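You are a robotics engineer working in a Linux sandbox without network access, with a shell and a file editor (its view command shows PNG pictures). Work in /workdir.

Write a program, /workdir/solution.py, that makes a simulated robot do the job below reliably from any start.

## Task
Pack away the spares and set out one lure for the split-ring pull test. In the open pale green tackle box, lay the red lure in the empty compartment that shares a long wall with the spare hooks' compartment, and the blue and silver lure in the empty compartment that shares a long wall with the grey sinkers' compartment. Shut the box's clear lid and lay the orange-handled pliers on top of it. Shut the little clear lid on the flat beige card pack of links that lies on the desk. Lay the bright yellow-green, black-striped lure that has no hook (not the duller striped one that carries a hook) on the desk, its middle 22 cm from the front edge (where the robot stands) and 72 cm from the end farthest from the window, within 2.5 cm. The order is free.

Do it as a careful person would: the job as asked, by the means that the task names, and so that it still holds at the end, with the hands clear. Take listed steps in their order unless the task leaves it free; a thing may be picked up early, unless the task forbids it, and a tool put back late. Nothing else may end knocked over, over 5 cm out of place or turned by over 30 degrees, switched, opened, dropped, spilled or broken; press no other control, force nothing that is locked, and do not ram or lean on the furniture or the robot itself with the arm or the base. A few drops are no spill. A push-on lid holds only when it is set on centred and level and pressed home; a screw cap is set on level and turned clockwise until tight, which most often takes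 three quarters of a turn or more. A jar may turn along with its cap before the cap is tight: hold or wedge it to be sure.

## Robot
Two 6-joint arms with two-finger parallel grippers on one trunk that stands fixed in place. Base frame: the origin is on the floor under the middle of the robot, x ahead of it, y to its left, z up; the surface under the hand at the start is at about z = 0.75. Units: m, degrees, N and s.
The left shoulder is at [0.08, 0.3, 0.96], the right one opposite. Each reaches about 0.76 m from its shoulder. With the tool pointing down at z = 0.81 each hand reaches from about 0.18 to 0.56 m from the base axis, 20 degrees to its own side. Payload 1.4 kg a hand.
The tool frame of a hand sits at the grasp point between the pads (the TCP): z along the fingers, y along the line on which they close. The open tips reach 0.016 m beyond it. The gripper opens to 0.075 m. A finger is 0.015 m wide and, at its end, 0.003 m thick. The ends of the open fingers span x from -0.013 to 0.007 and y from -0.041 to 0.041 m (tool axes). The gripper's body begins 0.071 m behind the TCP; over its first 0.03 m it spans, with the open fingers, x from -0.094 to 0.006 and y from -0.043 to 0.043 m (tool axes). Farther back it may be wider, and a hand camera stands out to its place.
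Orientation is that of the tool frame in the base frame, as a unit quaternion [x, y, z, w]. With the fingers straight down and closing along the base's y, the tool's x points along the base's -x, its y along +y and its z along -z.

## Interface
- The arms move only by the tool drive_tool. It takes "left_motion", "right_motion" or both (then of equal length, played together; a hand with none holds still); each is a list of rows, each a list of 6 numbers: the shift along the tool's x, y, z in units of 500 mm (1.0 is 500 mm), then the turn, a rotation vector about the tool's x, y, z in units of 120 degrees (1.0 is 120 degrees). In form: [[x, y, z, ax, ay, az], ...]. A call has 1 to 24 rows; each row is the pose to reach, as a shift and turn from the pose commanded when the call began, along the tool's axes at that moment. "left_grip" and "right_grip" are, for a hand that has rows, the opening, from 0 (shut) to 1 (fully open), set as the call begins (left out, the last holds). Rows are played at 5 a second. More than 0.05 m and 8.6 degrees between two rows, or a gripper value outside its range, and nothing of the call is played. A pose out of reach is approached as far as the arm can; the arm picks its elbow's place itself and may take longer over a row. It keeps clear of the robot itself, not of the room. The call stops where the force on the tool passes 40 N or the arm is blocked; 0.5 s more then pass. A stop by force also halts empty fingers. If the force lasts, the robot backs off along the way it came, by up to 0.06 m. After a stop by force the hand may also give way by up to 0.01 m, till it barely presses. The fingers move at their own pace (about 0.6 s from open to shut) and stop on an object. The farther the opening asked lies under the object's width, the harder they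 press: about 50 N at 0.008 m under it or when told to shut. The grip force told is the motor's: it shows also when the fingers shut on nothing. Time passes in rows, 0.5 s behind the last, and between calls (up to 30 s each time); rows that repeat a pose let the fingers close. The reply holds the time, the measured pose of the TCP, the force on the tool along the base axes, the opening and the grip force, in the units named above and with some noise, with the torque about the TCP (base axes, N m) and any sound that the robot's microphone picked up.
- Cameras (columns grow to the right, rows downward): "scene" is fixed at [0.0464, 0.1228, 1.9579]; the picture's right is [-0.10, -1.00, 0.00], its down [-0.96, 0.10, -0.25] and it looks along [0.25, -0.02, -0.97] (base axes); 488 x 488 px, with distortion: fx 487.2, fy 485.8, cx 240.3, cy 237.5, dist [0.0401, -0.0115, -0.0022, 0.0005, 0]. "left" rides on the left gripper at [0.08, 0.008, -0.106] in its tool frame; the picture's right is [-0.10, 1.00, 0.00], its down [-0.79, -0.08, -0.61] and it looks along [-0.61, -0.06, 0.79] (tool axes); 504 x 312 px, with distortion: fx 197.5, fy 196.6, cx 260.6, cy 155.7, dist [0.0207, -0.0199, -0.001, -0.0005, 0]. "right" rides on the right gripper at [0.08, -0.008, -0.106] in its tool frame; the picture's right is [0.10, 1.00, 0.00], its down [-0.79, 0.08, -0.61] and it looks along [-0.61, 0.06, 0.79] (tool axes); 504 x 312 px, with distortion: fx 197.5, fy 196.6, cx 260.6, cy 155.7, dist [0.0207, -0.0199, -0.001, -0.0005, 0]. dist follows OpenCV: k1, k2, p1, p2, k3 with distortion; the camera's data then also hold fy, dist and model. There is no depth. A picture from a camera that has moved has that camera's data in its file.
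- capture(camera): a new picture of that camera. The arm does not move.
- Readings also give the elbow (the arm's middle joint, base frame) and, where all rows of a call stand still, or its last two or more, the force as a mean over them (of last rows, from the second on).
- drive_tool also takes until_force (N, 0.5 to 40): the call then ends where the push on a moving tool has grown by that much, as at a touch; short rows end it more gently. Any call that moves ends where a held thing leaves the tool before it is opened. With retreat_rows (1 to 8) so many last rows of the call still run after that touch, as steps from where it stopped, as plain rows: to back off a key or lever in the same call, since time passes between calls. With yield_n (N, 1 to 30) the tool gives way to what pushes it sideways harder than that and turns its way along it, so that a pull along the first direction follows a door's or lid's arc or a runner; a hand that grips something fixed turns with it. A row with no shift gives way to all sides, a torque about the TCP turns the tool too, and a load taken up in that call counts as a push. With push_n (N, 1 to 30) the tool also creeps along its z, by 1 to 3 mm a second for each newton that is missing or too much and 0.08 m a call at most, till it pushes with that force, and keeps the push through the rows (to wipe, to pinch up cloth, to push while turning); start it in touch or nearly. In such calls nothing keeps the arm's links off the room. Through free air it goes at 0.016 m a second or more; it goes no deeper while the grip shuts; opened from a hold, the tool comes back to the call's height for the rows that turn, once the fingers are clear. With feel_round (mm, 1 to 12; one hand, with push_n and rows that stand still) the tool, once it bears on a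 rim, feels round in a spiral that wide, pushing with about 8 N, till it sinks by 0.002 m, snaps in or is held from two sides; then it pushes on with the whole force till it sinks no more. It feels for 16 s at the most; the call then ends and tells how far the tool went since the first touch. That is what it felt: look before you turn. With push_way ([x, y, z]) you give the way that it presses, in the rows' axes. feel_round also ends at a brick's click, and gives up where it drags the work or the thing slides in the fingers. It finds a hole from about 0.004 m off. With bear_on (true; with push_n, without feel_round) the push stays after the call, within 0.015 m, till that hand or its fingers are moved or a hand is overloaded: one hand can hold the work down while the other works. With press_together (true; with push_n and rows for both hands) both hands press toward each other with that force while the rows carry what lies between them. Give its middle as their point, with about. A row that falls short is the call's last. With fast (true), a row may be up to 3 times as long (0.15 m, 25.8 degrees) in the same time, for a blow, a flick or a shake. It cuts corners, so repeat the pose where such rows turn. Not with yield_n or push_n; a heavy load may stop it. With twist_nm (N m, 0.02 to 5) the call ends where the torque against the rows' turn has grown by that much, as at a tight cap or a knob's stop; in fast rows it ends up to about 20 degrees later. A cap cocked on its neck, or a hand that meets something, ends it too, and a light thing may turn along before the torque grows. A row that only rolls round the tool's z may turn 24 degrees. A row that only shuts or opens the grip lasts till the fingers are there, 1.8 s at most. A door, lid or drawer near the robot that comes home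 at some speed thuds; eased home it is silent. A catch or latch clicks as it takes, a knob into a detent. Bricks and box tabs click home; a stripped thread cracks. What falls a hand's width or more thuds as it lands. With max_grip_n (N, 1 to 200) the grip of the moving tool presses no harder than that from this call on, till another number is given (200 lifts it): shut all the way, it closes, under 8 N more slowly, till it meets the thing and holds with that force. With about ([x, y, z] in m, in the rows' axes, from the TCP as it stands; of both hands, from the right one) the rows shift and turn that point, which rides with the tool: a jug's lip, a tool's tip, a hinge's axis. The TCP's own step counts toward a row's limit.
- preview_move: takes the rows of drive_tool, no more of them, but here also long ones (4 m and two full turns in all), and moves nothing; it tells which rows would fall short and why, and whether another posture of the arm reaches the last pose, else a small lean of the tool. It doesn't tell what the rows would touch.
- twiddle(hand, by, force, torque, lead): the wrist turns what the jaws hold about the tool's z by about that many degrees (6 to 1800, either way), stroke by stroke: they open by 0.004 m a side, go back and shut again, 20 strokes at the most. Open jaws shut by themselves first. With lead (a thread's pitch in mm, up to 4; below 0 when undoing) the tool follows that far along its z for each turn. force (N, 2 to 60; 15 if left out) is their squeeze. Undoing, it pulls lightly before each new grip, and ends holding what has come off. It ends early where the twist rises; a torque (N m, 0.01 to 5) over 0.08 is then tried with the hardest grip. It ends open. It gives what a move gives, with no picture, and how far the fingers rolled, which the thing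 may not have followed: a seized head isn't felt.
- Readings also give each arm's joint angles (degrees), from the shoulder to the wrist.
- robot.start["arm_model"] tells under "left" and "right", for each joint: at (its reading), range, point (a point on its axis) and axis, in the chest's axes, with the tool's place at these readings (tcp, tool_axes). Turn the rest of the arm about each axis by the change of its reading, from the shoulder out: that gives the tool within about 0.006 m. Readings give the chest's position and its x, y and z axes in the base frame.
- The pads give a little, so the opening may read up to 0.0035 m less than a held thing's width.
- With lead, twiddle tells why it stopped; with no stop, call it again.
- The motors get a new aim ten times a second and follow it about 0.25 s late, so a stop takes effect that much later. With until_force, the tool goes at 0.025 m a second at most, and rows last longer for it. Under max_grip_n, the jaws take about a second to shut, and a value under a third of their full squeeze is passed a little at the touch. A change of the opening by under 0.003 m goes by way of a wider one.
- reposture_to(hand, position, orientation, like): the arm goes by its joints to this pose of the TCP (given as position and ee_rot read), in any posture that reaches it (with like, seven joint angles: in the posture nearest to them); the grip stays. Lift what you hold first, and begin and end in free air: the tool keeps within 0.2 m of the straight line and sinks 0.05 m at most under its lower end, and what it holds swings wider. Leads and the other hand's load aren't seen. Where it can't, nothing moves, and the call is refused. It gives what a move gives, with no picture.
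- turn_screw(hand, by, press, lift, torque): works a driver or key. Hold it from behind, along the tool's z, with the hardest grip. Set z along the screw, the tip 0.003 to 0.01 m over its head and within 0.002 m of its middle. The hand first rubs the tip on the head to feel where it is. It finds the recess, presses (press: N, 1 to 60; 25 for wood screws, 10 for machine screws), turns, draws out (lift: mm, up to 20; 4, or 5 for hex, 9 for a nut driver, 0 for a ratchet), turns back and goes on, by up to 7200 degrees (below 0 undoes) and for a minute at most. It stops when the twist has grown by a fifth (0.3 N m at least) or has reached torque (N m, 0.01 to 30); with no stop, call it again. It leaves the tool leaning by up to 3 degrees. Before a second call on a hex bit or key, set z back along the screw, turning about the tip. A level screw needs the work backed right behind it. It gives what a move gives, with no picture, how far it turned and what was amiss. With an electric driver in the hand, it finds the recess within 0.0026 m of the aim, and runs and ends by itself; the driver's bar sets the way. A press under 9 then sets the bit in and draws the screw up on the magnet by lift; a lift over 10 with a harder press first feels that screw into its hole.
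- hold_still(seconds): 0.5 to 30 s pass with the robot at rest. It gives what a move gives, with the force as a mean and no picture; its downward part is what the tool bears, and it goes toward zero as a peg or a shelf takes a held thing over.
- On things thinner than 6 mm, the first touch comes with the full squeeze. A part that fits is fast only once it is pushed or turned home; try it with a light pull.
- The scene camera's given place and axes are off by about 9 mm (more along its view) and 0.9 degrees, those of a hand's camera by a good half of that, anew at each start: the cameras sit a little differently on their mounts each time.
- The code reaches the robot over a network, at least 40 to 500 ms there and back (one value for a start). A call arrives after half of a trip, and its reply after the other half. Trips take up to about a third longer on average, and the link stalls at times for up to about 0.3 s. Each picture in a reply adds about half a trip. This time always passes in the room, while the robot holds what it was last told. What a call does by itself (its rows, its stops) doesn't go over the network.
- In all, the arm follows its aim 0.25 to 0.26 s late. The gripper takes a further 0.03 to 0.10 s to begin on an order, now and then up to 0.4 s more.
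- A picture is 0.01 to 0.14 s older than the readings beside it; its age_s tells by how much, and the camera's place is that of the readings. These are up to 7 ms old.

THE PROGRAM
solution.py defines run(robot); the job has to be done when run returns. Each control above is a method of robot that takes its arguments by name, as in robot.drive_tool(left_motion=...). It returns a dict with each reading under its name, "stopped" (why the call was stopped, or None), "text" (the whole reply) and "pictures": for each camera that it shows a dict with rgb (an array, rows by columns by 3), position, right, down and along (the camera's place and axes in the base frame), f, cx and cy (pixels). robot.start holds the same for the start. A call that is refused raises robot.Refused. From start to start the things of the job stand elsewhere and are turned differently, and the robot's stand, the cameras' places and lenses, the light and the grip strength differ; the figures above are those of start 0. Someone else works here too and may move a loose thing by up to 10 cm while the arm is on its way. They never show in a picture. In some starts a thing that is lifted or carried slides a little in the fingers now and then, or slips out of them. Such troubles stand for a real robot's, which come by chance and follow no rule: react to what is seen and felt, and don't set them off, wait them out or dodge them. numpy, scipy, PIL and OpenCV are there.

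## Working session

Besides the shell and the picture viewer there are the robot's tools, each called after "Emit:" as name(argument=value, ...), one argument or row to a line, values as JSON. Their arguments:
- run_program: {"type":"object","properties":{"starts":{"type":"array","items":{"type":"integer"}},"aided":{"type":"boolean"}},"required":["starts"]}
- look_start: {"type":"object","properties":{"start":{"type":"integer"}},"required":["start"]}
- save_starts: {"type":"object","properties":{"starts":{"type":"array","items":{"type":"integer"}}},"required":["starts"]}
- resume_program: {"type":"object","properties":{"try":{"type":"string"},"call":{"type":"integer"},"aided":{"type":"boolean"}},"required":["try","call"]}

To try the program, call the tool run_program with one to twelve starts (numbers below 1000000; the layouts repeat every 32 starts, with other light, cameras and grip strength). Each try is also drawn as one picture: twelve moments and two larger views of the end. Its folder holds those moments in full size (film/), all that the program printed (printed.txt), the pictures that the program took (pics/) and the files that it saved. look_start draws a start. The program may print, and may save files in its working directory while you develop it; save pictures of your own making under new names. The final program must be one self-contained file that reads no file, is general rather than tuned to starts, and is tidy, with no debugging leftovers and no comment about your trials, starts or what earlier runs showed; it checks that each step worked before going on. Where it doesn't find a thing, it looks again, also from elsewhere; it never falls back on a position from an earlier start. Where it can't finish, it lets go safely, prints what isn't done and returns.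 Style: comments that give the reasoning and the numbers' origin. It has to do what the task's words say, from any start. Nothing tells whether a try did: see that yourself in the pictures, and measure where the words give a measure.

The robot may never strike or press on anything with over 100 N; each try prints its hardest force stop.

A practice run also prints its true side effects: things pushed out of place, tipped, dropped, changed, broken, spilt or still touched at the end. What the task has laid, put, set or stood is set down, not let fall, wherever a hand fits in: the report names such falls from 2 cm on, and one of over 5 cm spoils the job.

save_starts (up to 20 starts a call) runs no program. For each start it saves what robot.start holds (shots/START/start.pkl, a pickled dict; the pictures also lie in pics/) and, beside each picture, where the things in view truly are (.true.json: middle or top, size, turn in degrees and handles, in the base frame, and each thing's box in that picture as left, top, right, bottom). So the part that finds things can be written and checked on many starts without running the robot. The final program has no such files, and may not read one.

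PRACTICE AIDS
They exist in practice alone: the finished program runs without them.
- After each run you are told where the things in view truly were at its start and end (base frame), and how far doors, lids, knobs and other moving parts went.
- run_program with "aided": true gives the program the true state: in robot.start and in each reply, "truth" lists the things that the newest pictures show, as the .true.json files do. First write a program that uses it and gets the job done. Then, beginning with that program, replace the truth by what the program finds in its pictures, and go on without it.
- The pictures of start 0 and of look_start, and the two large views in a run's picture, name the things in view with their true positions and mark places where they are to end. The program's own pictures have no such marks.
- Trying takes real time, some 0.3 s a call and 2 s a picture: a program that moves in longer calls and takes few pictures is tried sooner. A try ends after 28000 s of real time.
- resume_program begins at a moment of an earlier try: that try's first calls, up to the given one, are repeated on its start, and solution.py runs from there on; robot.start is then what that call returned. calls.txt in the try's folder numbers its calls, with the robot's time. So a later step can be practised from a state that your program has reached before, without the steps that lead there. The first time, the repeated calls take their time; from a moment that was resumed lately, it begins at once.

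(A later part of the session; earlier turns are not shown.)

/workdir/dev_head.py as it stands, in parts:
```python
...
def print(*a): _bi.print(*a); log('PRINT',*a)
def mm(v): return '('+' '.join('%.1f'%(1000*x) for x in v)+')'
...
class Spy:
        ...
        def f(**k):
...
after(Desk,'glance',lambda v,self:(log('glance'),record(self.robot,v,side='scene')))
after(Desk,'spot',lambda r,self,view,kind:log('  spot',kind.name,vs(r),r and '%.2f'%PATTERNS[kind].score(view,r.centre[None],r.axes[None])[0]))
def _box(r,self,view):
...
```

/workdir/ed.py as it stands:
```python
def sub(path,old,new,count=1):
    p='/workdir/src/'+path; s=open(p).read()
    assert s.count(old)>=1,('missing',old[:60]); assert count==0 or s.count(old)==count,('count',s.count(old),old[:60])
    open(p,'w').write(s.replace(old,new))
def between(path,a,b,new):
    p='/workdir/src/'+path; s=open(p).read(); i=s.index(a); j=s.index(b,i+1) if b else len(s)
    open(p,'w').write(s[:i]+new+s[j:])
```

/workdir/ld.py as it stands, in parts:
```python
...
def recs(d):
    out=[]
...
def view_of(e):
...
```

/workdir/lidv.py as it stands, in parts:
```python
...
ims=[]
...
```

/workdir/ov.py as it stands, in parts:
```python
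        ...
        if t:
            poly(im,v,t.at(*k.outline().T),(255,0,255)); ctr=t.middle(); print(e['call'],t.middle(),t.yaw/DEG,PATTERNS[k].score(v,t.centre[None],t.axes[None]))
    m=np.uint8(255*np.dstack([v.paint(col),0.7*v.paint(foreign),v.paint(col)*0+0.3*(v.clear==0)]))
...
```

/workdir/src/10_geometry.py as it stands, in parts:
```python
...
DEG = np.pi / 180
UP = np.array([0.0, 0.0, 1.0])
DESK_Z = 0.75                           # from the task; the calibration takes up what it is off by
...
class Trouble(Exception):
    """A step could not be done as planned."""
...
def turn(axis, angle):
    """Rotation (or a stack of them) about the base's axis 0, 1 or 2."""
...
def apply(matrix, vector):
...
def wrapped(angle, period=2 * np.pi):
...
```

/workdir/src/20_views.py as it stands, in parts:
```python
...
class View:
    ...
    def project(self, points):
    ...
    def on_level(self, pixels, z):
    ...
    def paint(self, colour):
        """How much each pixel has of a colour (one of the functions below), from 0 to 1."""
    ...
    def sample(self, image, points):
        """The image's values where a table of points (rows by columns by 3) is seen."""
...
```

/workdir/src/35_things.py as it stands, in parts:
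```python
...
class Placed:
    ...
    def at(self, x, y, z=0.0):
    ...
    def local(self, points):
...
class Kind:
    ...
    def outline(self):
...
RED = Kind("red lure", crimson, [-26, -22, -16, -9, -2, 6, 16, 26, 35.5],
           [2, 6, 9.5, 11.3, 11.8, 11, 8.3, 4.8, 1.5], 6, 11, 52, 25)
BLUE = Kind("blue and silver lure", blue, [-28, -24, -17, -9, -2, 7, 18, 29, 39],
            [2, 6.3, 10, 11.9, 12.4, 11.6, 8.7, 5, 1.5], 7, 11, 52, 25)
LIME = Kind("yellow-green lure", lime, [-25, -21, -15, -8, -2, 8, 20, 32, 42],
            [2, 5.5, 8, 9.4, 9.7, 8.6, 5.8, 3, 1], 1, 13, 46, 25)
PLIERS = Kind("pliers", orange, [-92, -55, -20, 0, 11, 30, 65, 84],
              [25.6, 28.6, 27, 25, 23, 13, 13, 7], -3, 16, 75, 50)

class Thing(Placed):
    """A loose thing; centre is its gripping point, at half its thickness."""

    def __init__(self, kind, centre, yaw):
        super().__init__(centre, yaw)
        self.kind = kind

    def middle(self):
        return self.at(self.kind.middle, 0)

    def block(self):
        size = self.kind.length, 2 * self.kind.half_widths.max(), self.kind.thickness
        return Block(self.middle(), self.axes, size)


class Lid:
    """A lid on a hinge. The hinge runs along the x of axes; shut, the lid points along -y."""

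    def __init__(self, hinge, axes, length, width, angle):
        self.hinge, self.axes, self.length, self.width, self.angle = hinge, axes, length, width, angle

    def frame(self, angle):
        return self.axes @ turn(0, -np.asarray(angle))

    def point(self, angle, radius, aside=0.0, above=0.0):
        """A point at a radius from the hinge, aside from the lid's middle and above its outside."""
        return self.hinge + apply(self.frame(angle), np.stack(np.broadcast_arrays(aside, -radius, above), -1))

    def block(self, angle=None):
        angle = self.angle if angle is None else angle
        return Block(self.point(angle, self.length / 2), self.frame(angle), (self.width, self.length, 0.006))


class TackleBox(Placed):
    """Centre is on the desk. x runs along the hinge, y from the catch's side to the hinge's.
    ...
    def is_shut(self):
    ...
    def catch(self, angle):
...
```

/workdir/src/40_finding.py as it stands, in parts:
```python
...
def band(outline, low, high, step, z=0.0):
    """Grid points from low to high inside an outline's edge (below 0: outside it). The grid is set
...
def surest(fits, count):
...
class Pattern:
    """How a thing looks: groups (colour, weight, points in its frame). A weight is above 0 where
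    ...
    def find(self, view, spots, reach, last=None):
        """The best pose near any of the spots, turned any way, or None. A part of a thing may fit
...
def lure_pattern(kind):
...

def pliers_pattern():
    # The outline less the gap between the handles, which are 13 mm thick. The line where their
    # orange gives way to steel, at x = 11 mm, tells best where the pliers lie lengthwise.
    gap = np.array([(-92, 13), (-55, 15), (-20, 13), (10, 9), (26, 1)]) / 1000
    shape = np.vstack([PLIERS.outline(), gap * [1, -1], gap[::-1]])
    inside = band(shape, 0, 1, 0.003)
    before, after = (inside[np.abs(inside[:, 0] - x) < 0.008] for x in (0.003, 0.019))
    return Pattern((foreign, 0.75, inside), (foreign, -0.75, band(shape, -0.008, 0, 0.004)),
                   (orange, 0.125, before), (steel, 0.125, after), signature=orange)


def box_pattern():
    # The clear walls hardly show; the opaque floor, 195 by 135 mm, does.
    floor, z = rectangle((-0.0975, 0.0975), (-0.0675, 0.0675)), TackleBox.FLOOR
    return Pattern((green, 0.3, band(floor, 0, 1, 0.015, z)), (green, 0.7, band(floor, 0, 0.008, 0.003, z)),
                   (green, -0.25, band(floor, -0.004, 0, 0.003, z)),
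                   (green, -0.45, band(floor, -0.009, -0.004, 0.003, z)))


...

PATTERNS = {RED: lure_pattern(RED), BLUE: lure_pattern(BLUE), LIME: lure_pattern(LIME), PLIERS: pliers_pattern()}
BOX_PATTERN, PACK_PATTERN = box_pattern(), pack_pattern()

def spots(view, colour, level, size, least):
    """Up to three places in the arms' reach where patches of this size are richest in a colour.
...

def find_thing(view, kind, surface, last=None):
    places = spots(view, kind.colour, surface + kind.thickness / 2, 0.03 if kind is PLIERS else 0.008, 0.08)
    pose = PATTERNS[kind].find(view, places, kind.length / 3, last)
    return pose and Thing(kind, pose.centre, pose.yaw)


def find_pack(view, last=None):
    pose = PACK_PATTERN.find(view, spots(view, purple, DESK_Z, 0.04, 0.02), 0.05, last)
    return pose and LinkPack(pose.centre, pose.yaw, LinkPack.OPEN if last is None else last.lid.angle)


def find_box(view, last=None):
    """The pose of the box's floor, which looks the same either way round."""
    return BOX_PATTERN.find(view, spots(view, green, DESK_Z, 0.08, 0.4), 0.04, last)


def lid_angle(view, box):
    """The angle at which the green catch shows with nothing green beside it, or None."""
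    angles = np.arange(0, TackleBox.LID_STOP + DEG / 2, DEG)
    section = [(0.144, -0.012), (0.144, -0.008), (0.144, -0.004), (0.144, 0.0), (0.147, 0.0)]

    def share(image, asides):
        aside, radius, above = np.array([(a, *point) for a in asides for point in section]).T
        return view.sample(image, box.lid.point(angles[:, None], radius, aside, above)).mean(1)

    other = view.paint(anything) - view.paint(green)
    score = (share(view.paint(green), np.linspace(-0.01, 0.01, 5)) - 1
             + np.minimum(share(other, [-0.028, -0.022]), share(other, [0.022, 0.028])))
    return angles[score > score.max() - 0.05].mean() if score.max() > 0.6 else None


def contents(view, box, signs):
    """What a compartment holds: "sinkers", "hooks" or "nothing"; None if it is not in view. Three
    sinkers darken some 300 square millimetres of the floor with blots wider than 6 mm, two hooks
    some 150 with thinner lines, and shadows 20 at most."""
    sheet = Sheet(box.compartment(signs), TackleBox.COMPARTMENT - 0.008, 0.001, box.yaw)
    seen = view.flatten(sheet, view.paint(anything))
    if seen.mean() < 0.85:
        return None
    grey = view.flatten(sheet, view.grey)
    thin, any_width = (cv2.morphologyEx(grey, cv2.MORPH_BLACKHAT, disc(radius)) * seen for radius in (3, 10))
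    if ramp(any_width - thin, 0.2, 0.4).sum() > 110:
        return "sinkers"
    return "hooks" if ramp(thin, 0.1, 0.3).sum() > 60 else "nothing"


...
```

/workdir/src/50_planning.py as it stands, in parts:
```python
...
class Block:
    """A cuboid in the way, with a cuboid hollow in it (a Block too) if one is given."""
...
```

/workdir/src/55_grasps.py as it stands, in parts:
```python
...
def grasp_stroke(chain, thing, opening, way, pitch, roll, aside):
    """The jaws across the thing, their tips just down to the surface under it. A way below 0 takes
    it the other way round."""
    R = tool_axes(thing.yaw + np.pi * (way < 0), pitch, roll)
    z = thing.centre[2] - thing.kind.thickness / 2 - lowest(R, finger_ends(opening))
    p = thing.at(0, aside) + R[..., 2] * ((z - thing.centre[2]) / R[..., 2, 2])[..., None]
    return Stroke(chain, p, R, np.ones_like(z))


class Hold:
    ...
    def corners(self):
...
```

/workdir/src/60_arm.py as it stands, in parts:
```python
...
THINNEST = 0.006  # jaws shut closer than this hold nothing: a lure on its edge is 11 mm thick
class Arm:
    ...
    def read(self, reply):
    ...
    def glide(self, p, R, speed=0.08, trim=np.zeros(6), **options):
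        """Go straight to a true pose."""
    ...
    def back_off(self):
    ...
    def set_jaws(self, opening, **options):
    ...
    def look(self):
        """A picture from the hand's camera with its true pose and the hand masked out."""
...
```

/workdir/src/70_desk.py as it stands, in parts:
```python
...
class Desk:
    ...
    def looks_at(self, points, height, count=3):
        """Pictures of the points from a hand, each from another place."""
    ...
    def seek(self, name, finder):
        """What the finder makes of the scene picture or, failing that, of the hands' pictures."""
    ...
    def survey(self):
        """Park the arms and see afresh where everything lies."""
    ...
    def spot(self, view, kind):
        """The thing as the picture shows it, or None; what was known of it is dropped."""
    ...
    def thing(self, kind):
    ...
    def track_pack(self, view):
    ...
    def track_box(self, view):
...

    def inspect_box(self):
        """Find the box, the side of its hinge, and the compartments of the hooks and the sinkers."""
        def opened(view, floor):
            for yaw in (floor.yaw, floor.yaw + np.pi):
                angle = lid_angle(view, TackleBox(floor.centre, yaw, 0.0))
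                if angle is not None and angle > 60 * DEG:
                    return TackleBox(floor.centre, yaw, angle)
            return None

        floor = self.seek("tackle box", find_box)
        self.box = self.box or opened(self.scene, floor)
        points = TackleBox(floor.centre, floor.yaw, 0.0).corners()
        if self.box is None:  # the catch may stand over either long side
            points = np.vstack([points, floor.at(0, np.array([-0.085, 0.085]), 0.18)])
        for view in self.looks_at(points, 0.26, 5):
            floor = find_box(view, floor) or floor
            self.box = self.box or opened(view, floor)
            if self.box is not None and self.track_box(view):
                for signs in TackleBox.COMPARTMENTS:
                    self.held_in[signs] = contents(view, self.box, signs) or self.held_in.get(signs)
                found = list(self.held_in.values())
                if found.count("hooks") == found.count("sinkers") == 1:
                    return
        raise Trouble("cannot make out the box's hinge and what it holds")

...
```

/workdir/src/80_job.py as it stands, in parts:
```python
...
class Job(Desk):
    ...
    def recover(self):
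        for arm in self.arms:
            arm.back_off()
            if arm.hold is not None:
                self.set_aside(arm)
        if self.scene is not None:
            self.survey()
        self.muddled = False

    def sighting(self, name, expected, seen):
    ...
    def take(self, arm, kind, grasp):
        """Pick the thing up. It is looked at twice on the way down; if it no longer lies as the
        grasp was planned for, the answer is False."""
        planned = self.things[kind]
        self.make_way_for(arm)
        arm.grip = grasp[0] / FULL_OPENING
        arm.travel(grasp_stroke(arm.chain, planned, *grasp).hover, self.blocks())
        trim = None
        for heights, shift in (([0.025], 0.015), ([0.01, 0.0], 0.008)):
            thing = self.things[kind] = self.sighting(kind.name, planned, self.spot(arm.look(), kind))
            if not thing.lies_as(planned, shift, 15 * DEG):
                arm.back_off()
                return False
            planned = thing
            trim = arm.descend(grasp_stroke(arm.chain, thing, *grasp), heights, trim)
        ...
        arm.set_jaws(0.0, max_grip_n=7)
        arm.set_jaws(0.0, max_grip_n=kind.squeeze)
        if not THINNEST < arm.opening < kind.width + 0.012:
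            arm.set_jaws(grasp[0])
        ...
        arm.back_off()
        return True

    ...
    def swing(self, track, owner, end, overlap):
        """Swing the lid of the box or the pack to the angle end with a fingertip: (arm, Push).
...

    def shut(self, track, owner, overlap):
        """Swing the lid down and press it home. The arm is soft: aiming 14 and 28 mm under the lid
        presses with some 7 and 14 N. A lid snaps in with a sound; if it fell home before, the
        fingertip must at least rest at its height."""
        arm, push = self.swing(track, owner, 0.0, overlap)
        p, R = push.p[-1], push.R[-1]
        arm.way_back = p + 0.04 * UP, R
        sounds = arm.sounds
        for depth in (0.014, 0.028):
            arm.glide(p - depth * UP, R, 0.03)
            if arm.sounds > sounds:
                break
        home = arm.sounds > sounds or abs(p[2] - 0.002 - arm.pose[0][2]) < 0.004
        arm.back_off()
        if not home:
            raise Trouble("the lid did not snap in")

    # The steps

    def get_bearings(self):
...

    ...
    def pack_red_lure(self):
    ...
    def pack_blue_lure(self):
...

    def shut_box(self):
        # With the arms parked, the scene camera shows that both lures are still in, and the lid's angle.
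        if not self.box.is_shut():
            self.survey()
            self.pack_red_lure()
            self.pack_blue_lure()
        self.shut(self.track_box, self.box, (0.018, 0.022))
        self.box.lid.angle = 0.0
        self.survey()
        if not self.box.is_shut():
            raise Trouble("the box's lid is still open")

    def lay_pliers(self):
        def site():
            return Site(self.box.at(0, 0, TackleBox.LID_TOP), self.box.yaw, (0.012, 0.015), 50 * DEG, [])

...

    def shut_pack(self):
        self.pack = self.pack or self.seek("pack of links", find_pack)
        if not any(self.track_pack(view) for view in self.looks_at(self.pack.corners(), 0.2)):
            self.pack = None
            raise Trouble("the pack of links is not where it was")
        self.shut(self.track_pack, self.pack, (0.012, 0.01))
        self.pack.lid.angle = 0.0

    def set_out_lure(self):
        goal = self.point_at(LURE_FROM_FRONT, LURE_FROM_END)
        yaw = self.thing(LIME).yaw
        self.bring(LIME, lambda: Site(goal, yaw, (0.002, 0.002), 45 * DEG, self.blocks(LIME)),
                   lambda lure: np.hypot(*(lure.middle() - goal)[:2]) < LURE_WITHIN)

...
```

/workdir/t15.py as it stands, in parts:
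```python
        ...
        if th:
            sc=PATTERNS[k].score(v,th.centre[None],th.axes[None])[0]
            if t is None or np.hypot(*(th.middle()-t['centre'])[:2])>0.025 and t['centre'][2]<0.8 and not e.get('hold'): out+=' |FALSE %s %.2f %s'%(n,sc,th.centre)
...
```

View /workdir/v/a.png

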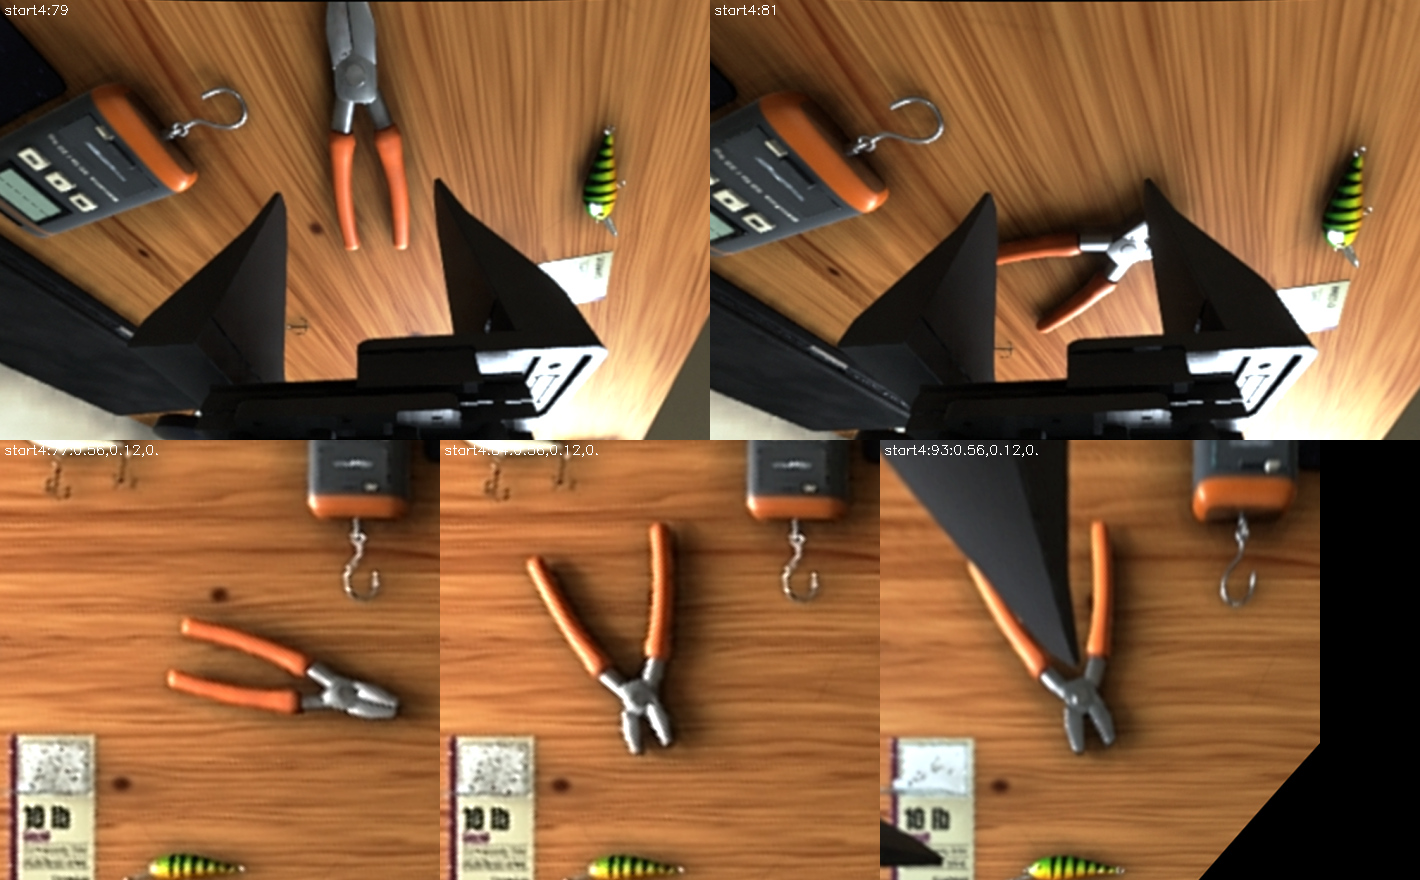

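```bash
cd /workdir && python lidv.py 011_start34:72 011_start34:84 011_start8:67 && cp v/a.png v/b.png && python lidv.py 011_start8:78 011_start8:90 011_start8:5 && python -c "
import cv2,numpy as np
cv2.imwrite('v/a.png',np.vstack([cv2.imread('v/%s.png'%n) for n in 'ba']))"
```

```text
011_start34:72 92.5
011_start34:84 23.166666666666668
011_start8:67 94.99999999999999
011_start8:78 114.5
011_start8:90 19.666666666666668
011_start8:5 95.0
```

View /workdir/v/a.png

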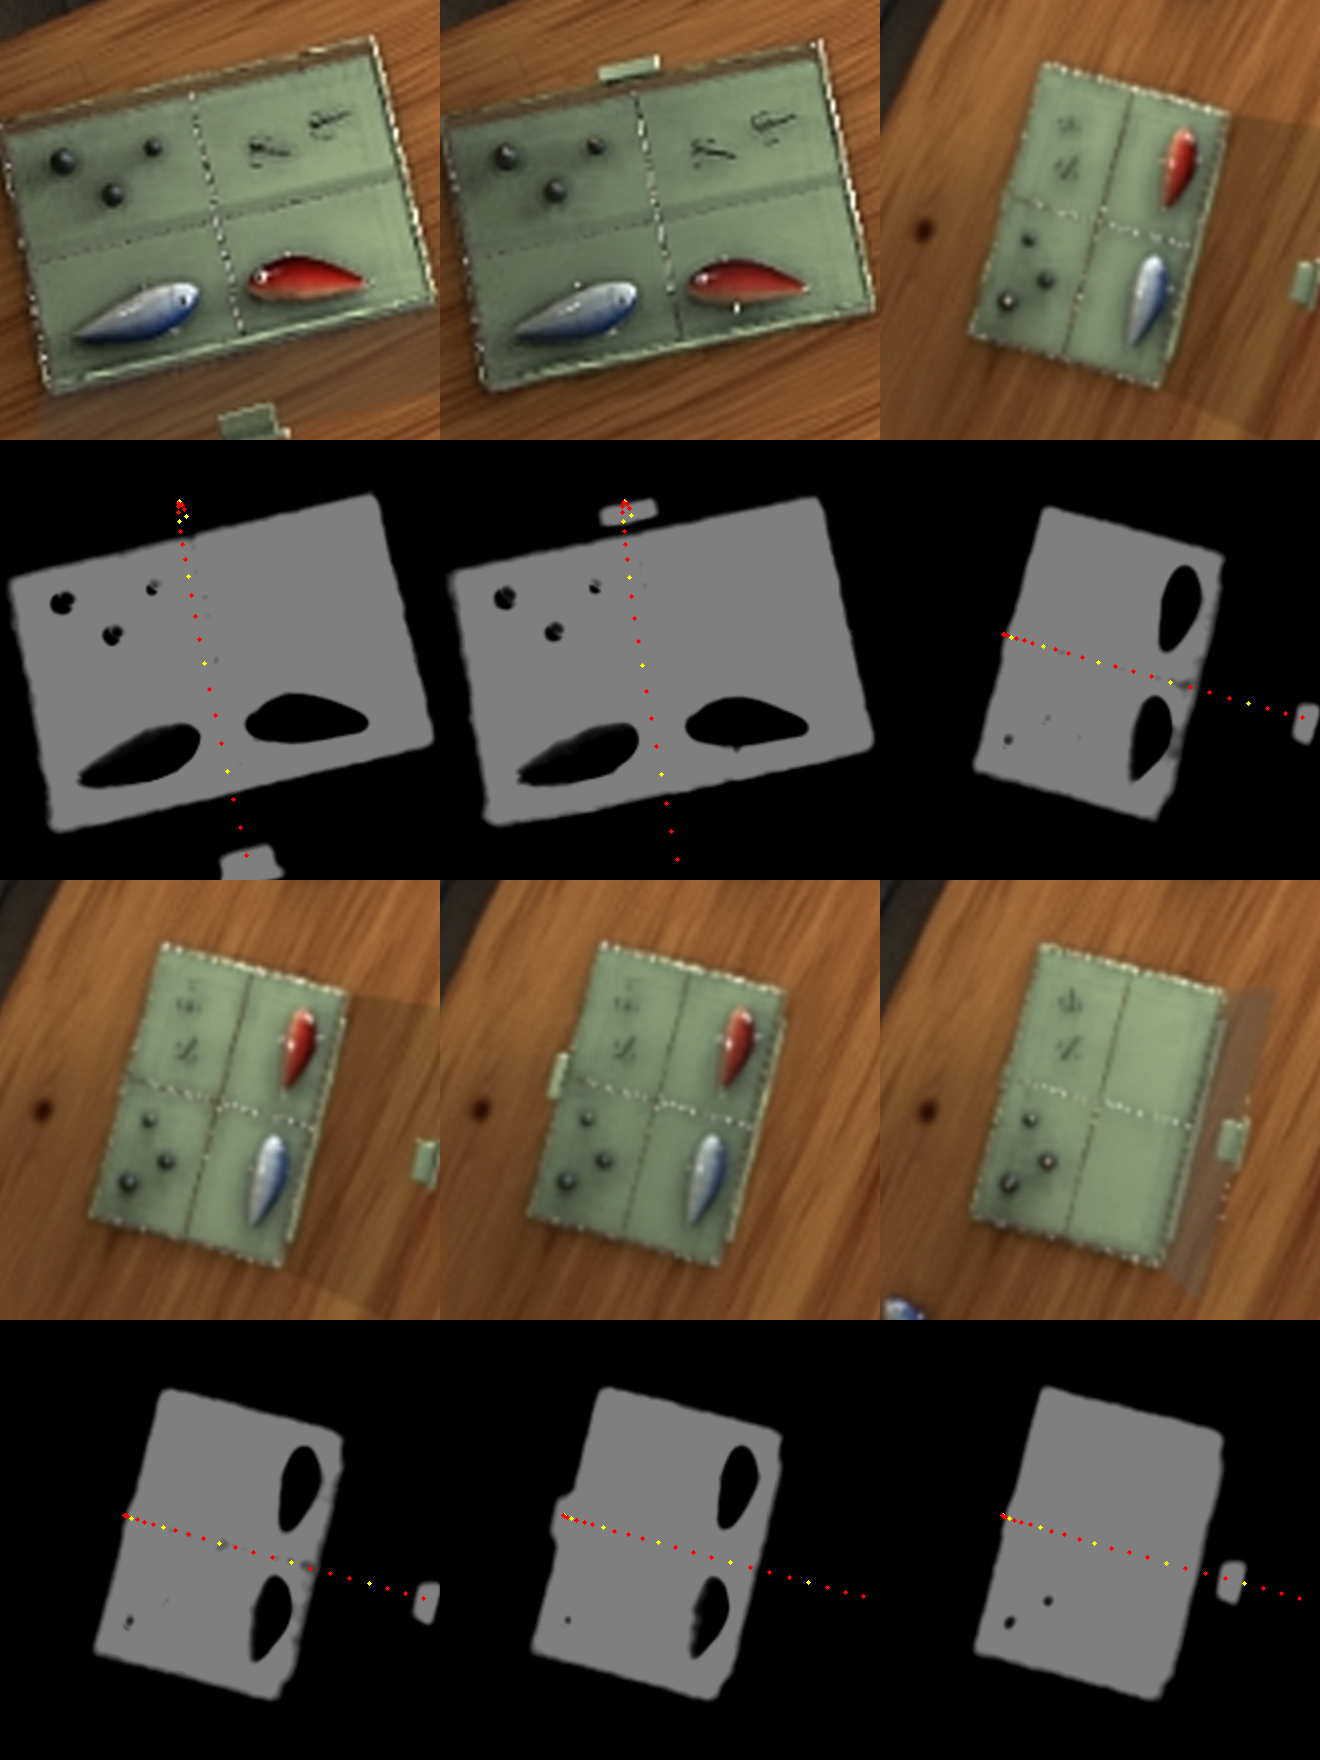

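```bash
cd /workdir && python - <<'EOF'
from ed import *
between('40_finding.py','def lid_angle(','def contents(','''def lid_angle(view, box):
    """The angle at which the green catch shows with nothing green beside it, or None. In front of
    the box's floor it cannot be told. Under 45 degrees the lid does not stay up, so that is shut."""
    angles = np.arange(0, TackleBox.LID_STOP + DEG / 2, DEG)
    section = [(0.144, -0.012), (0.144, -0.008), (0.144, -0.004), (0.144, 0.0), (0.147, 0.0)]

    def share(image, asides):
        aside, radius, above = np.array([(a, *point) for a in asides for point in section]).T
        return view.sample(image, box.lid.point(angles[:, None], radius, aside, above)).mean(1)

    other = view.paint(anything) - view.paint(green)
    score = (share(view.paint(green), np.linspace(-0.01, 0.01, 5)) - 1
             + np.minimum(share(other, [-0.028, -0.022]), share(other, [0.022, 0.028])))
    behind = box.local(view.on_level(view.project(box.catch(angles)), DESK_Z))
    score[np.all(np.abs(behind[:, :2]) < TackleBox.SIZE[:2] / 2 - 0.003, 1)] = 0
    if score.max() < 0.6:
        return None
    best = angles[score.argmax()]
    return 0.0 if best < 45 * DEG else angles[(score > score.max() - 0.05) & (np.abs(angles - best) < 6 * DEG)].mean()


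''')
between('40_finding.py','def pliers_pattern():','def box_pattern():','''def pliers_pattern(spread):
    def spread_out(points):
        """Each half turns about the pivot; its handle and its jaw lie on opposite sides."""
        levers = points - [PLIERS_PIVOT, 0, 0]
        return points - levers + apply(turn(2, spread / 2 * np.sign(levers[:, 0] * levers[:, 1])), levers)

    # The outline less the gap between the handles, which are 13 mm thick. The line where their
    # orange gives way to steel, at x = 11 mm, tells best where the pliers lie lengthwise.
    gap = np.array([(-92, 13), (-55, 15), (-20, 13), (10, 9), (26, 1)]) / 1000
    shape = np.vstack([PLIERS.outline(), gap * [1, -1], gap[::-1]])
    inside, outside = band(shape, 0, 1, 0.003), band(shape, -0.008, 0, 0.004)
    before, after = (inside[np.abs(inside[:, 0] - x) < 0.008] for x in (0.003, 0.019))
    groups = (foreign, 0.75, inside), (foreign, -0.75, outside), (orange, 0.125, before), (steel, 0.125, after)
    return Pattern(*((colour, weight, spread_out(points)) for colour, weight, points in groups), signature=orange)


''')
sub('40_finding.py','''PATTERNS = {RED: lure_pattern(RED), BLUE: lure_pattern(BLUE), LIME: lure_pattern(LIME), PLIERS: pliers_pattern()}
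''','''# For each kind, its pattern by the spread of its joint. A push or a fall may open the pliers.
PATTERNS = {kind: {0.0: lure_pattern(kind)} for kind in (RED, BLUE, LIME)}
PATTERNS[PLIERS] = {spread: pliers_pattern(spread) for spread in np.arange(0, 43, 6) * DEG}
''')
between('40_finding.py','def find_thing(','def find_pack(','''def find_thing(view, kind, surface, last=None):
    places = spots(view, kind.colour, surface + kind.thickness / 2, 0.03 if kind is PLIERS else 0.008, 0.08)
    fits = [(0.0, None)]
    for spread, pattern in PATTERNS[kind].items():
        pose = pattern.find(view, places, kind.length / 3, last)
        if pose is not None:
            score = pattern.score(view, pose.centre[None], pose.axes[None])[0]
            fits.append((score, Thing(kind, pose.centre, pose.yaw, spread)))
            if spread == 0 and score > 0.72:  # with a spread of 6 degrees it would be 0.65 at most
                break
    return surest(fits, 1)[0][1]


''')
between('35_things.py','''

class Thing(Placed):''','class Lid:','''PLIERS_PIVOT = 0.042  # on their x axis


class Thing(Placed):
    """A loose thing; centre is its gripping point, at half its thickness. Spread is the angle by
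    which the pliers lie open."""

    def __init__(self, kind, centre, yaw, spread=0.0):
        super().__init__(centre, yaw)
        self.kind, self.spread = kind, spread
        # Open pliers are gripped nearer their pivot, where they are no wider than 66 mm.
        self.grip_x = np.interp(spread / DEG, [8, 16, 26, 40], [0, 0.009, 0.02, 0.031])

    def middle(self):
        return self.at(self.kind.middle, 0)

    def block(self):
        width = 2 * self.kind.half_widths.max() + self.spread * (PLIERS_PIVOT - PLIERS.stations[0])
        return Block(self.middle(), self.axes, (self.kind.length, width, self.kind.thickness))


''')
sub('55_grasps.py',"p = thing.at(0, aside) +","p = thing.at(thing.grip_x, aside) +")
sub('80_job.py','''        arm.set_jaws(0.0, max_grip_n=kind.squeeze)
        if not THINNEST''','''        if thing.grip_x > 0:  # that has shut the open pliers, to be taken afresh where they balance
            arm.set_jaws(0.0, max_grip_n=15)
            arm.set_jaws(grasp[0])
            arm.back_off()
            self.spot(arm.look(), kind)
            return False
        arm.set_jaws(0.0, max_grip_n=kind.squeeze)
        if not THINNEST''')
sub('80_job.py','''        if self.scene is not None:
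            self.survey()
''','''        if self.scene is not None:
            self.things.clear()
            self.survey()
''')
between('80_job.py','    def shut(self','    # The steps','''    def shut(self, track, owner, overlap):
        """Swing the lid down and press it home; the answer is whether it was heard to snap in. The
        arm is soft: aiming 14 and 28 mm under the lid presses with some 7 and 14 N. If the lid was
        home before, the fingertip must at least rest at its height."""
        arm, push = self.swing(track, owner, 0.0, overlap)
        p, R = push.p[-1], push.R[-1]
        arm.way_back = p + 0.04 * UP, R
        sounds = arm.sounds
        for depth in (0.014, 0.028):
            arm.glide(p - depth * UP, R, 0.03)
            if arm.sounds > sounds:
                break
        snapped = arm.sounds > sounds
        if not snapped and abs(p[2] - 0.002 - arm.pose[0][2]) > 0.004:
            raise Trouble("the lid did not go home")
        arm.back_off()
        return snapped

''')
between('80_job.py','    def shut_box(self):','    def lay_pliers','''    def shut_box(self):
        # With the arms parked, the scene camera shows whether both lures are still in.
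        if not self.box.is_shut():
            self.survey()
            self.pack_red_lure()
            self.pack_blue_lure()
            self.see_lid()
        self.shut(self.track_box, self.box, (0.018, 0.022))
        self.box.lid.angle = 0.0
        self.see_lid()
        if not self.box.is_shut():
            raise Trouble("the box's lid is still open")

''')
between('80_job.py','    def shut_pack(self):','    def set_out_lure','''    def shut_pack(self):
        # Its lid is too clear to be seen, so a push that brings no snap is made once more.
        for _ in range(2):
            self.pack = self.pack or self.seek("pack of links", find_pack)
            if not any(self.track_pack(view) for view in self.looks_at(self.pack.corners(), 0.2)):
                self.pack = None
                raise Trouble("the pack of links is not where it was")
            if self.shut(self.track_pack, self.pack, (0.012, 0.01)):
                break
        self.pack.lid.angle = 0.0

''')
sub('70_desk.py','''    def inspect_box(self):''','''    def see_lid(self):
        """Look till the catch shows the lid's angle. From over the box it is clear of the floor."""
        self.survey()
        for view in itertools.chain([self.scene], self.looks_at(self.box.corners(), 0.26)):
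            if self.track_box(view) and lid_angle(view, self.box) is not None:
                return

    def inspect_box(self):''')
EOF
sed -i "s/PATTERNS\[kind\].score(view,r.centre\[None\],r.axes\[None\])\[0\]))/PATTERNS[kind][r.spread].score(view,r.centre[None],r.axes[None])[0],r and r.spread and dg(r.spread) or ''))/" dev_head.py
sed -i 's/PATTERNS\[k\].score(v,t.centre/PATTERNS[k][t.spread].score(v,t.centre/; s/print(e\[.call.\],t.middle(),t.yaw\/DEG,/print(e["call"],t.middle(),t.yaw\/DEG,t.spread\/DEG,/' ov.py; sed -i 's/PATTERNS\[k\].score/PATTERNS[k][th.spread].score/' t15.py
cat > t16.py <<'EOF'
exec(open('ld.py').read())
for d in sys.argv[1:]:
  out=d[5:]
  for e in recs(d):
    T={t['name']:t for t in e['truth'] or []}
    if 'tackle box' not in T or 'tackle box lid' not in T or e['call']<24: continue
    v=view_of(e); f=find_box(v)
    if not f: continue
    y=T['tackle box']['yaw']*DEG; b=TackleBox(f.centre,y+wrapped(f.yaw-y,np.pi),0); a=lid_angle(v,b); t=T['tackle box lid']['now']
    out+=' %s%d:%s'%(e['side'][0],e['call'],'-' if a is None else '%d'%(a/DEG-t) if abs(a/DEG-t)<5 else 'BAD(%d/%d)'%(a/DEG,t))
  print(out,flush=True)
EOF
export OMP_NUM_THREADS=1; python t16.py runs/011_start{34,3,4} runs/010_start{2,7} > v/1.txt & python t16.py runs/011_start{5,6,8} runs/010_start{14,18} > v/2.txt; wait; cat v/1.txt v/2.txt; python ov.py runs/011_start4 pliers 77 81 84 93 95 97
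```

```text
011_start34 s24:- r26:1 r29:-1 r33:- r35:- r42:- r48:- r51:- r64:- r70:- s72:0 r75:0 r78:- s84:0 s85:0 s86:0 r89:- s95:0 s96:0 s97:0 r100:0 r103:- s109:0 s110:0 s111:0 r114:0 r117:0 s123:0 s124:0 s125:0 r128:0 r131:- s137:0 s138:0 s148:0 s149:0 s150:0 s151:0 s152:0 s153:0 s154:0 s155:0 s156:0 s157:0 s158:0
011_start3 s24:0 r27:- r40:- r46:- r57:- r63:- s65:1 r69:- s76:0 l95:0 s123:0
011_start4 s24:0 r26:- r37:- r43:- r46:- r50:- r52:- r59:- r65:- s67:0 s77:0 s84:0 r88:0 r90:- s102:0 s111:0 s120:0 s129:0 s139:0 s140:0 s141:0 s142:0 s143:0 s144:0 s145:0 s146:0 s147:0 s148:0 s149:0
010_start2 s24:- r26:1 r29:-2 r31:- r33:- r40:- r46:- r49:-1 r62:- r68:- s70:0 s74:- s80:0 s89:0 s98:0 s104:0 s113:0 s122:0 s132:0 s133:0 s134:0 s135:0 s136:0 s137:0 s138:0 s139:0 s140:0 s141:0 s142:0
010_start7 s24:- r26:1 r29:- r40:- r46:- r48:- r57:- r63:- s65:- r69:- s76:0 s91:- l97:0 s127:0
011_start5 s24:0 r26:- r40:- r46:- r49:- r64:- r70:- s73:0 r76:- s82:- r100:0 s129:-
011_start6 s24:1 r26:- r28:- r37:- r43:- r46:- r50:- r59:- r65:- s67:1 s77:0 l79:- s89:0 l95:0 s123:0
011_start8 s24:-1 r26:- r29:- r42:- r48:- r59:- r65:- s67:0 s78:0 s79:0 s80:0 s90:0 s91:0 r94:0 s100:0 s101:0 l112:- l118:- r121:- r123:- r137:0 s168:0
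010_start14 s24:- r26:2 r28:- r30:- r37:- r43:- r46:0 r59:- r65:- s67:0 s71:- s77:0 l88:0 l94:0 s122:0
010_start18 s24:0 r26:- l38:- l44:- r49:- r53:- r62:- r68:- s70:0 s76:0 s77:0 s88:0 l101:- l107:0 s134:0
77 [0.545 0.071 0.758] 255.3620985399763 0.0 [0.75]
81 [0.575 0.147 0.758] 194.16397882251422 24.0 [0.627]
84 [0.572 0.146 0.758] 194.50645861023062 24.0 [0.723]
93 [0.573 0.146 0.758] 194.8616152710175 24.0 [0.828]
95 [0.574 0.145 0.758] 195.48286463542334 24.0 [0.818]
97 [0.575 0.144 0.758] 195.37206521352869 24.0 [0.812]
```

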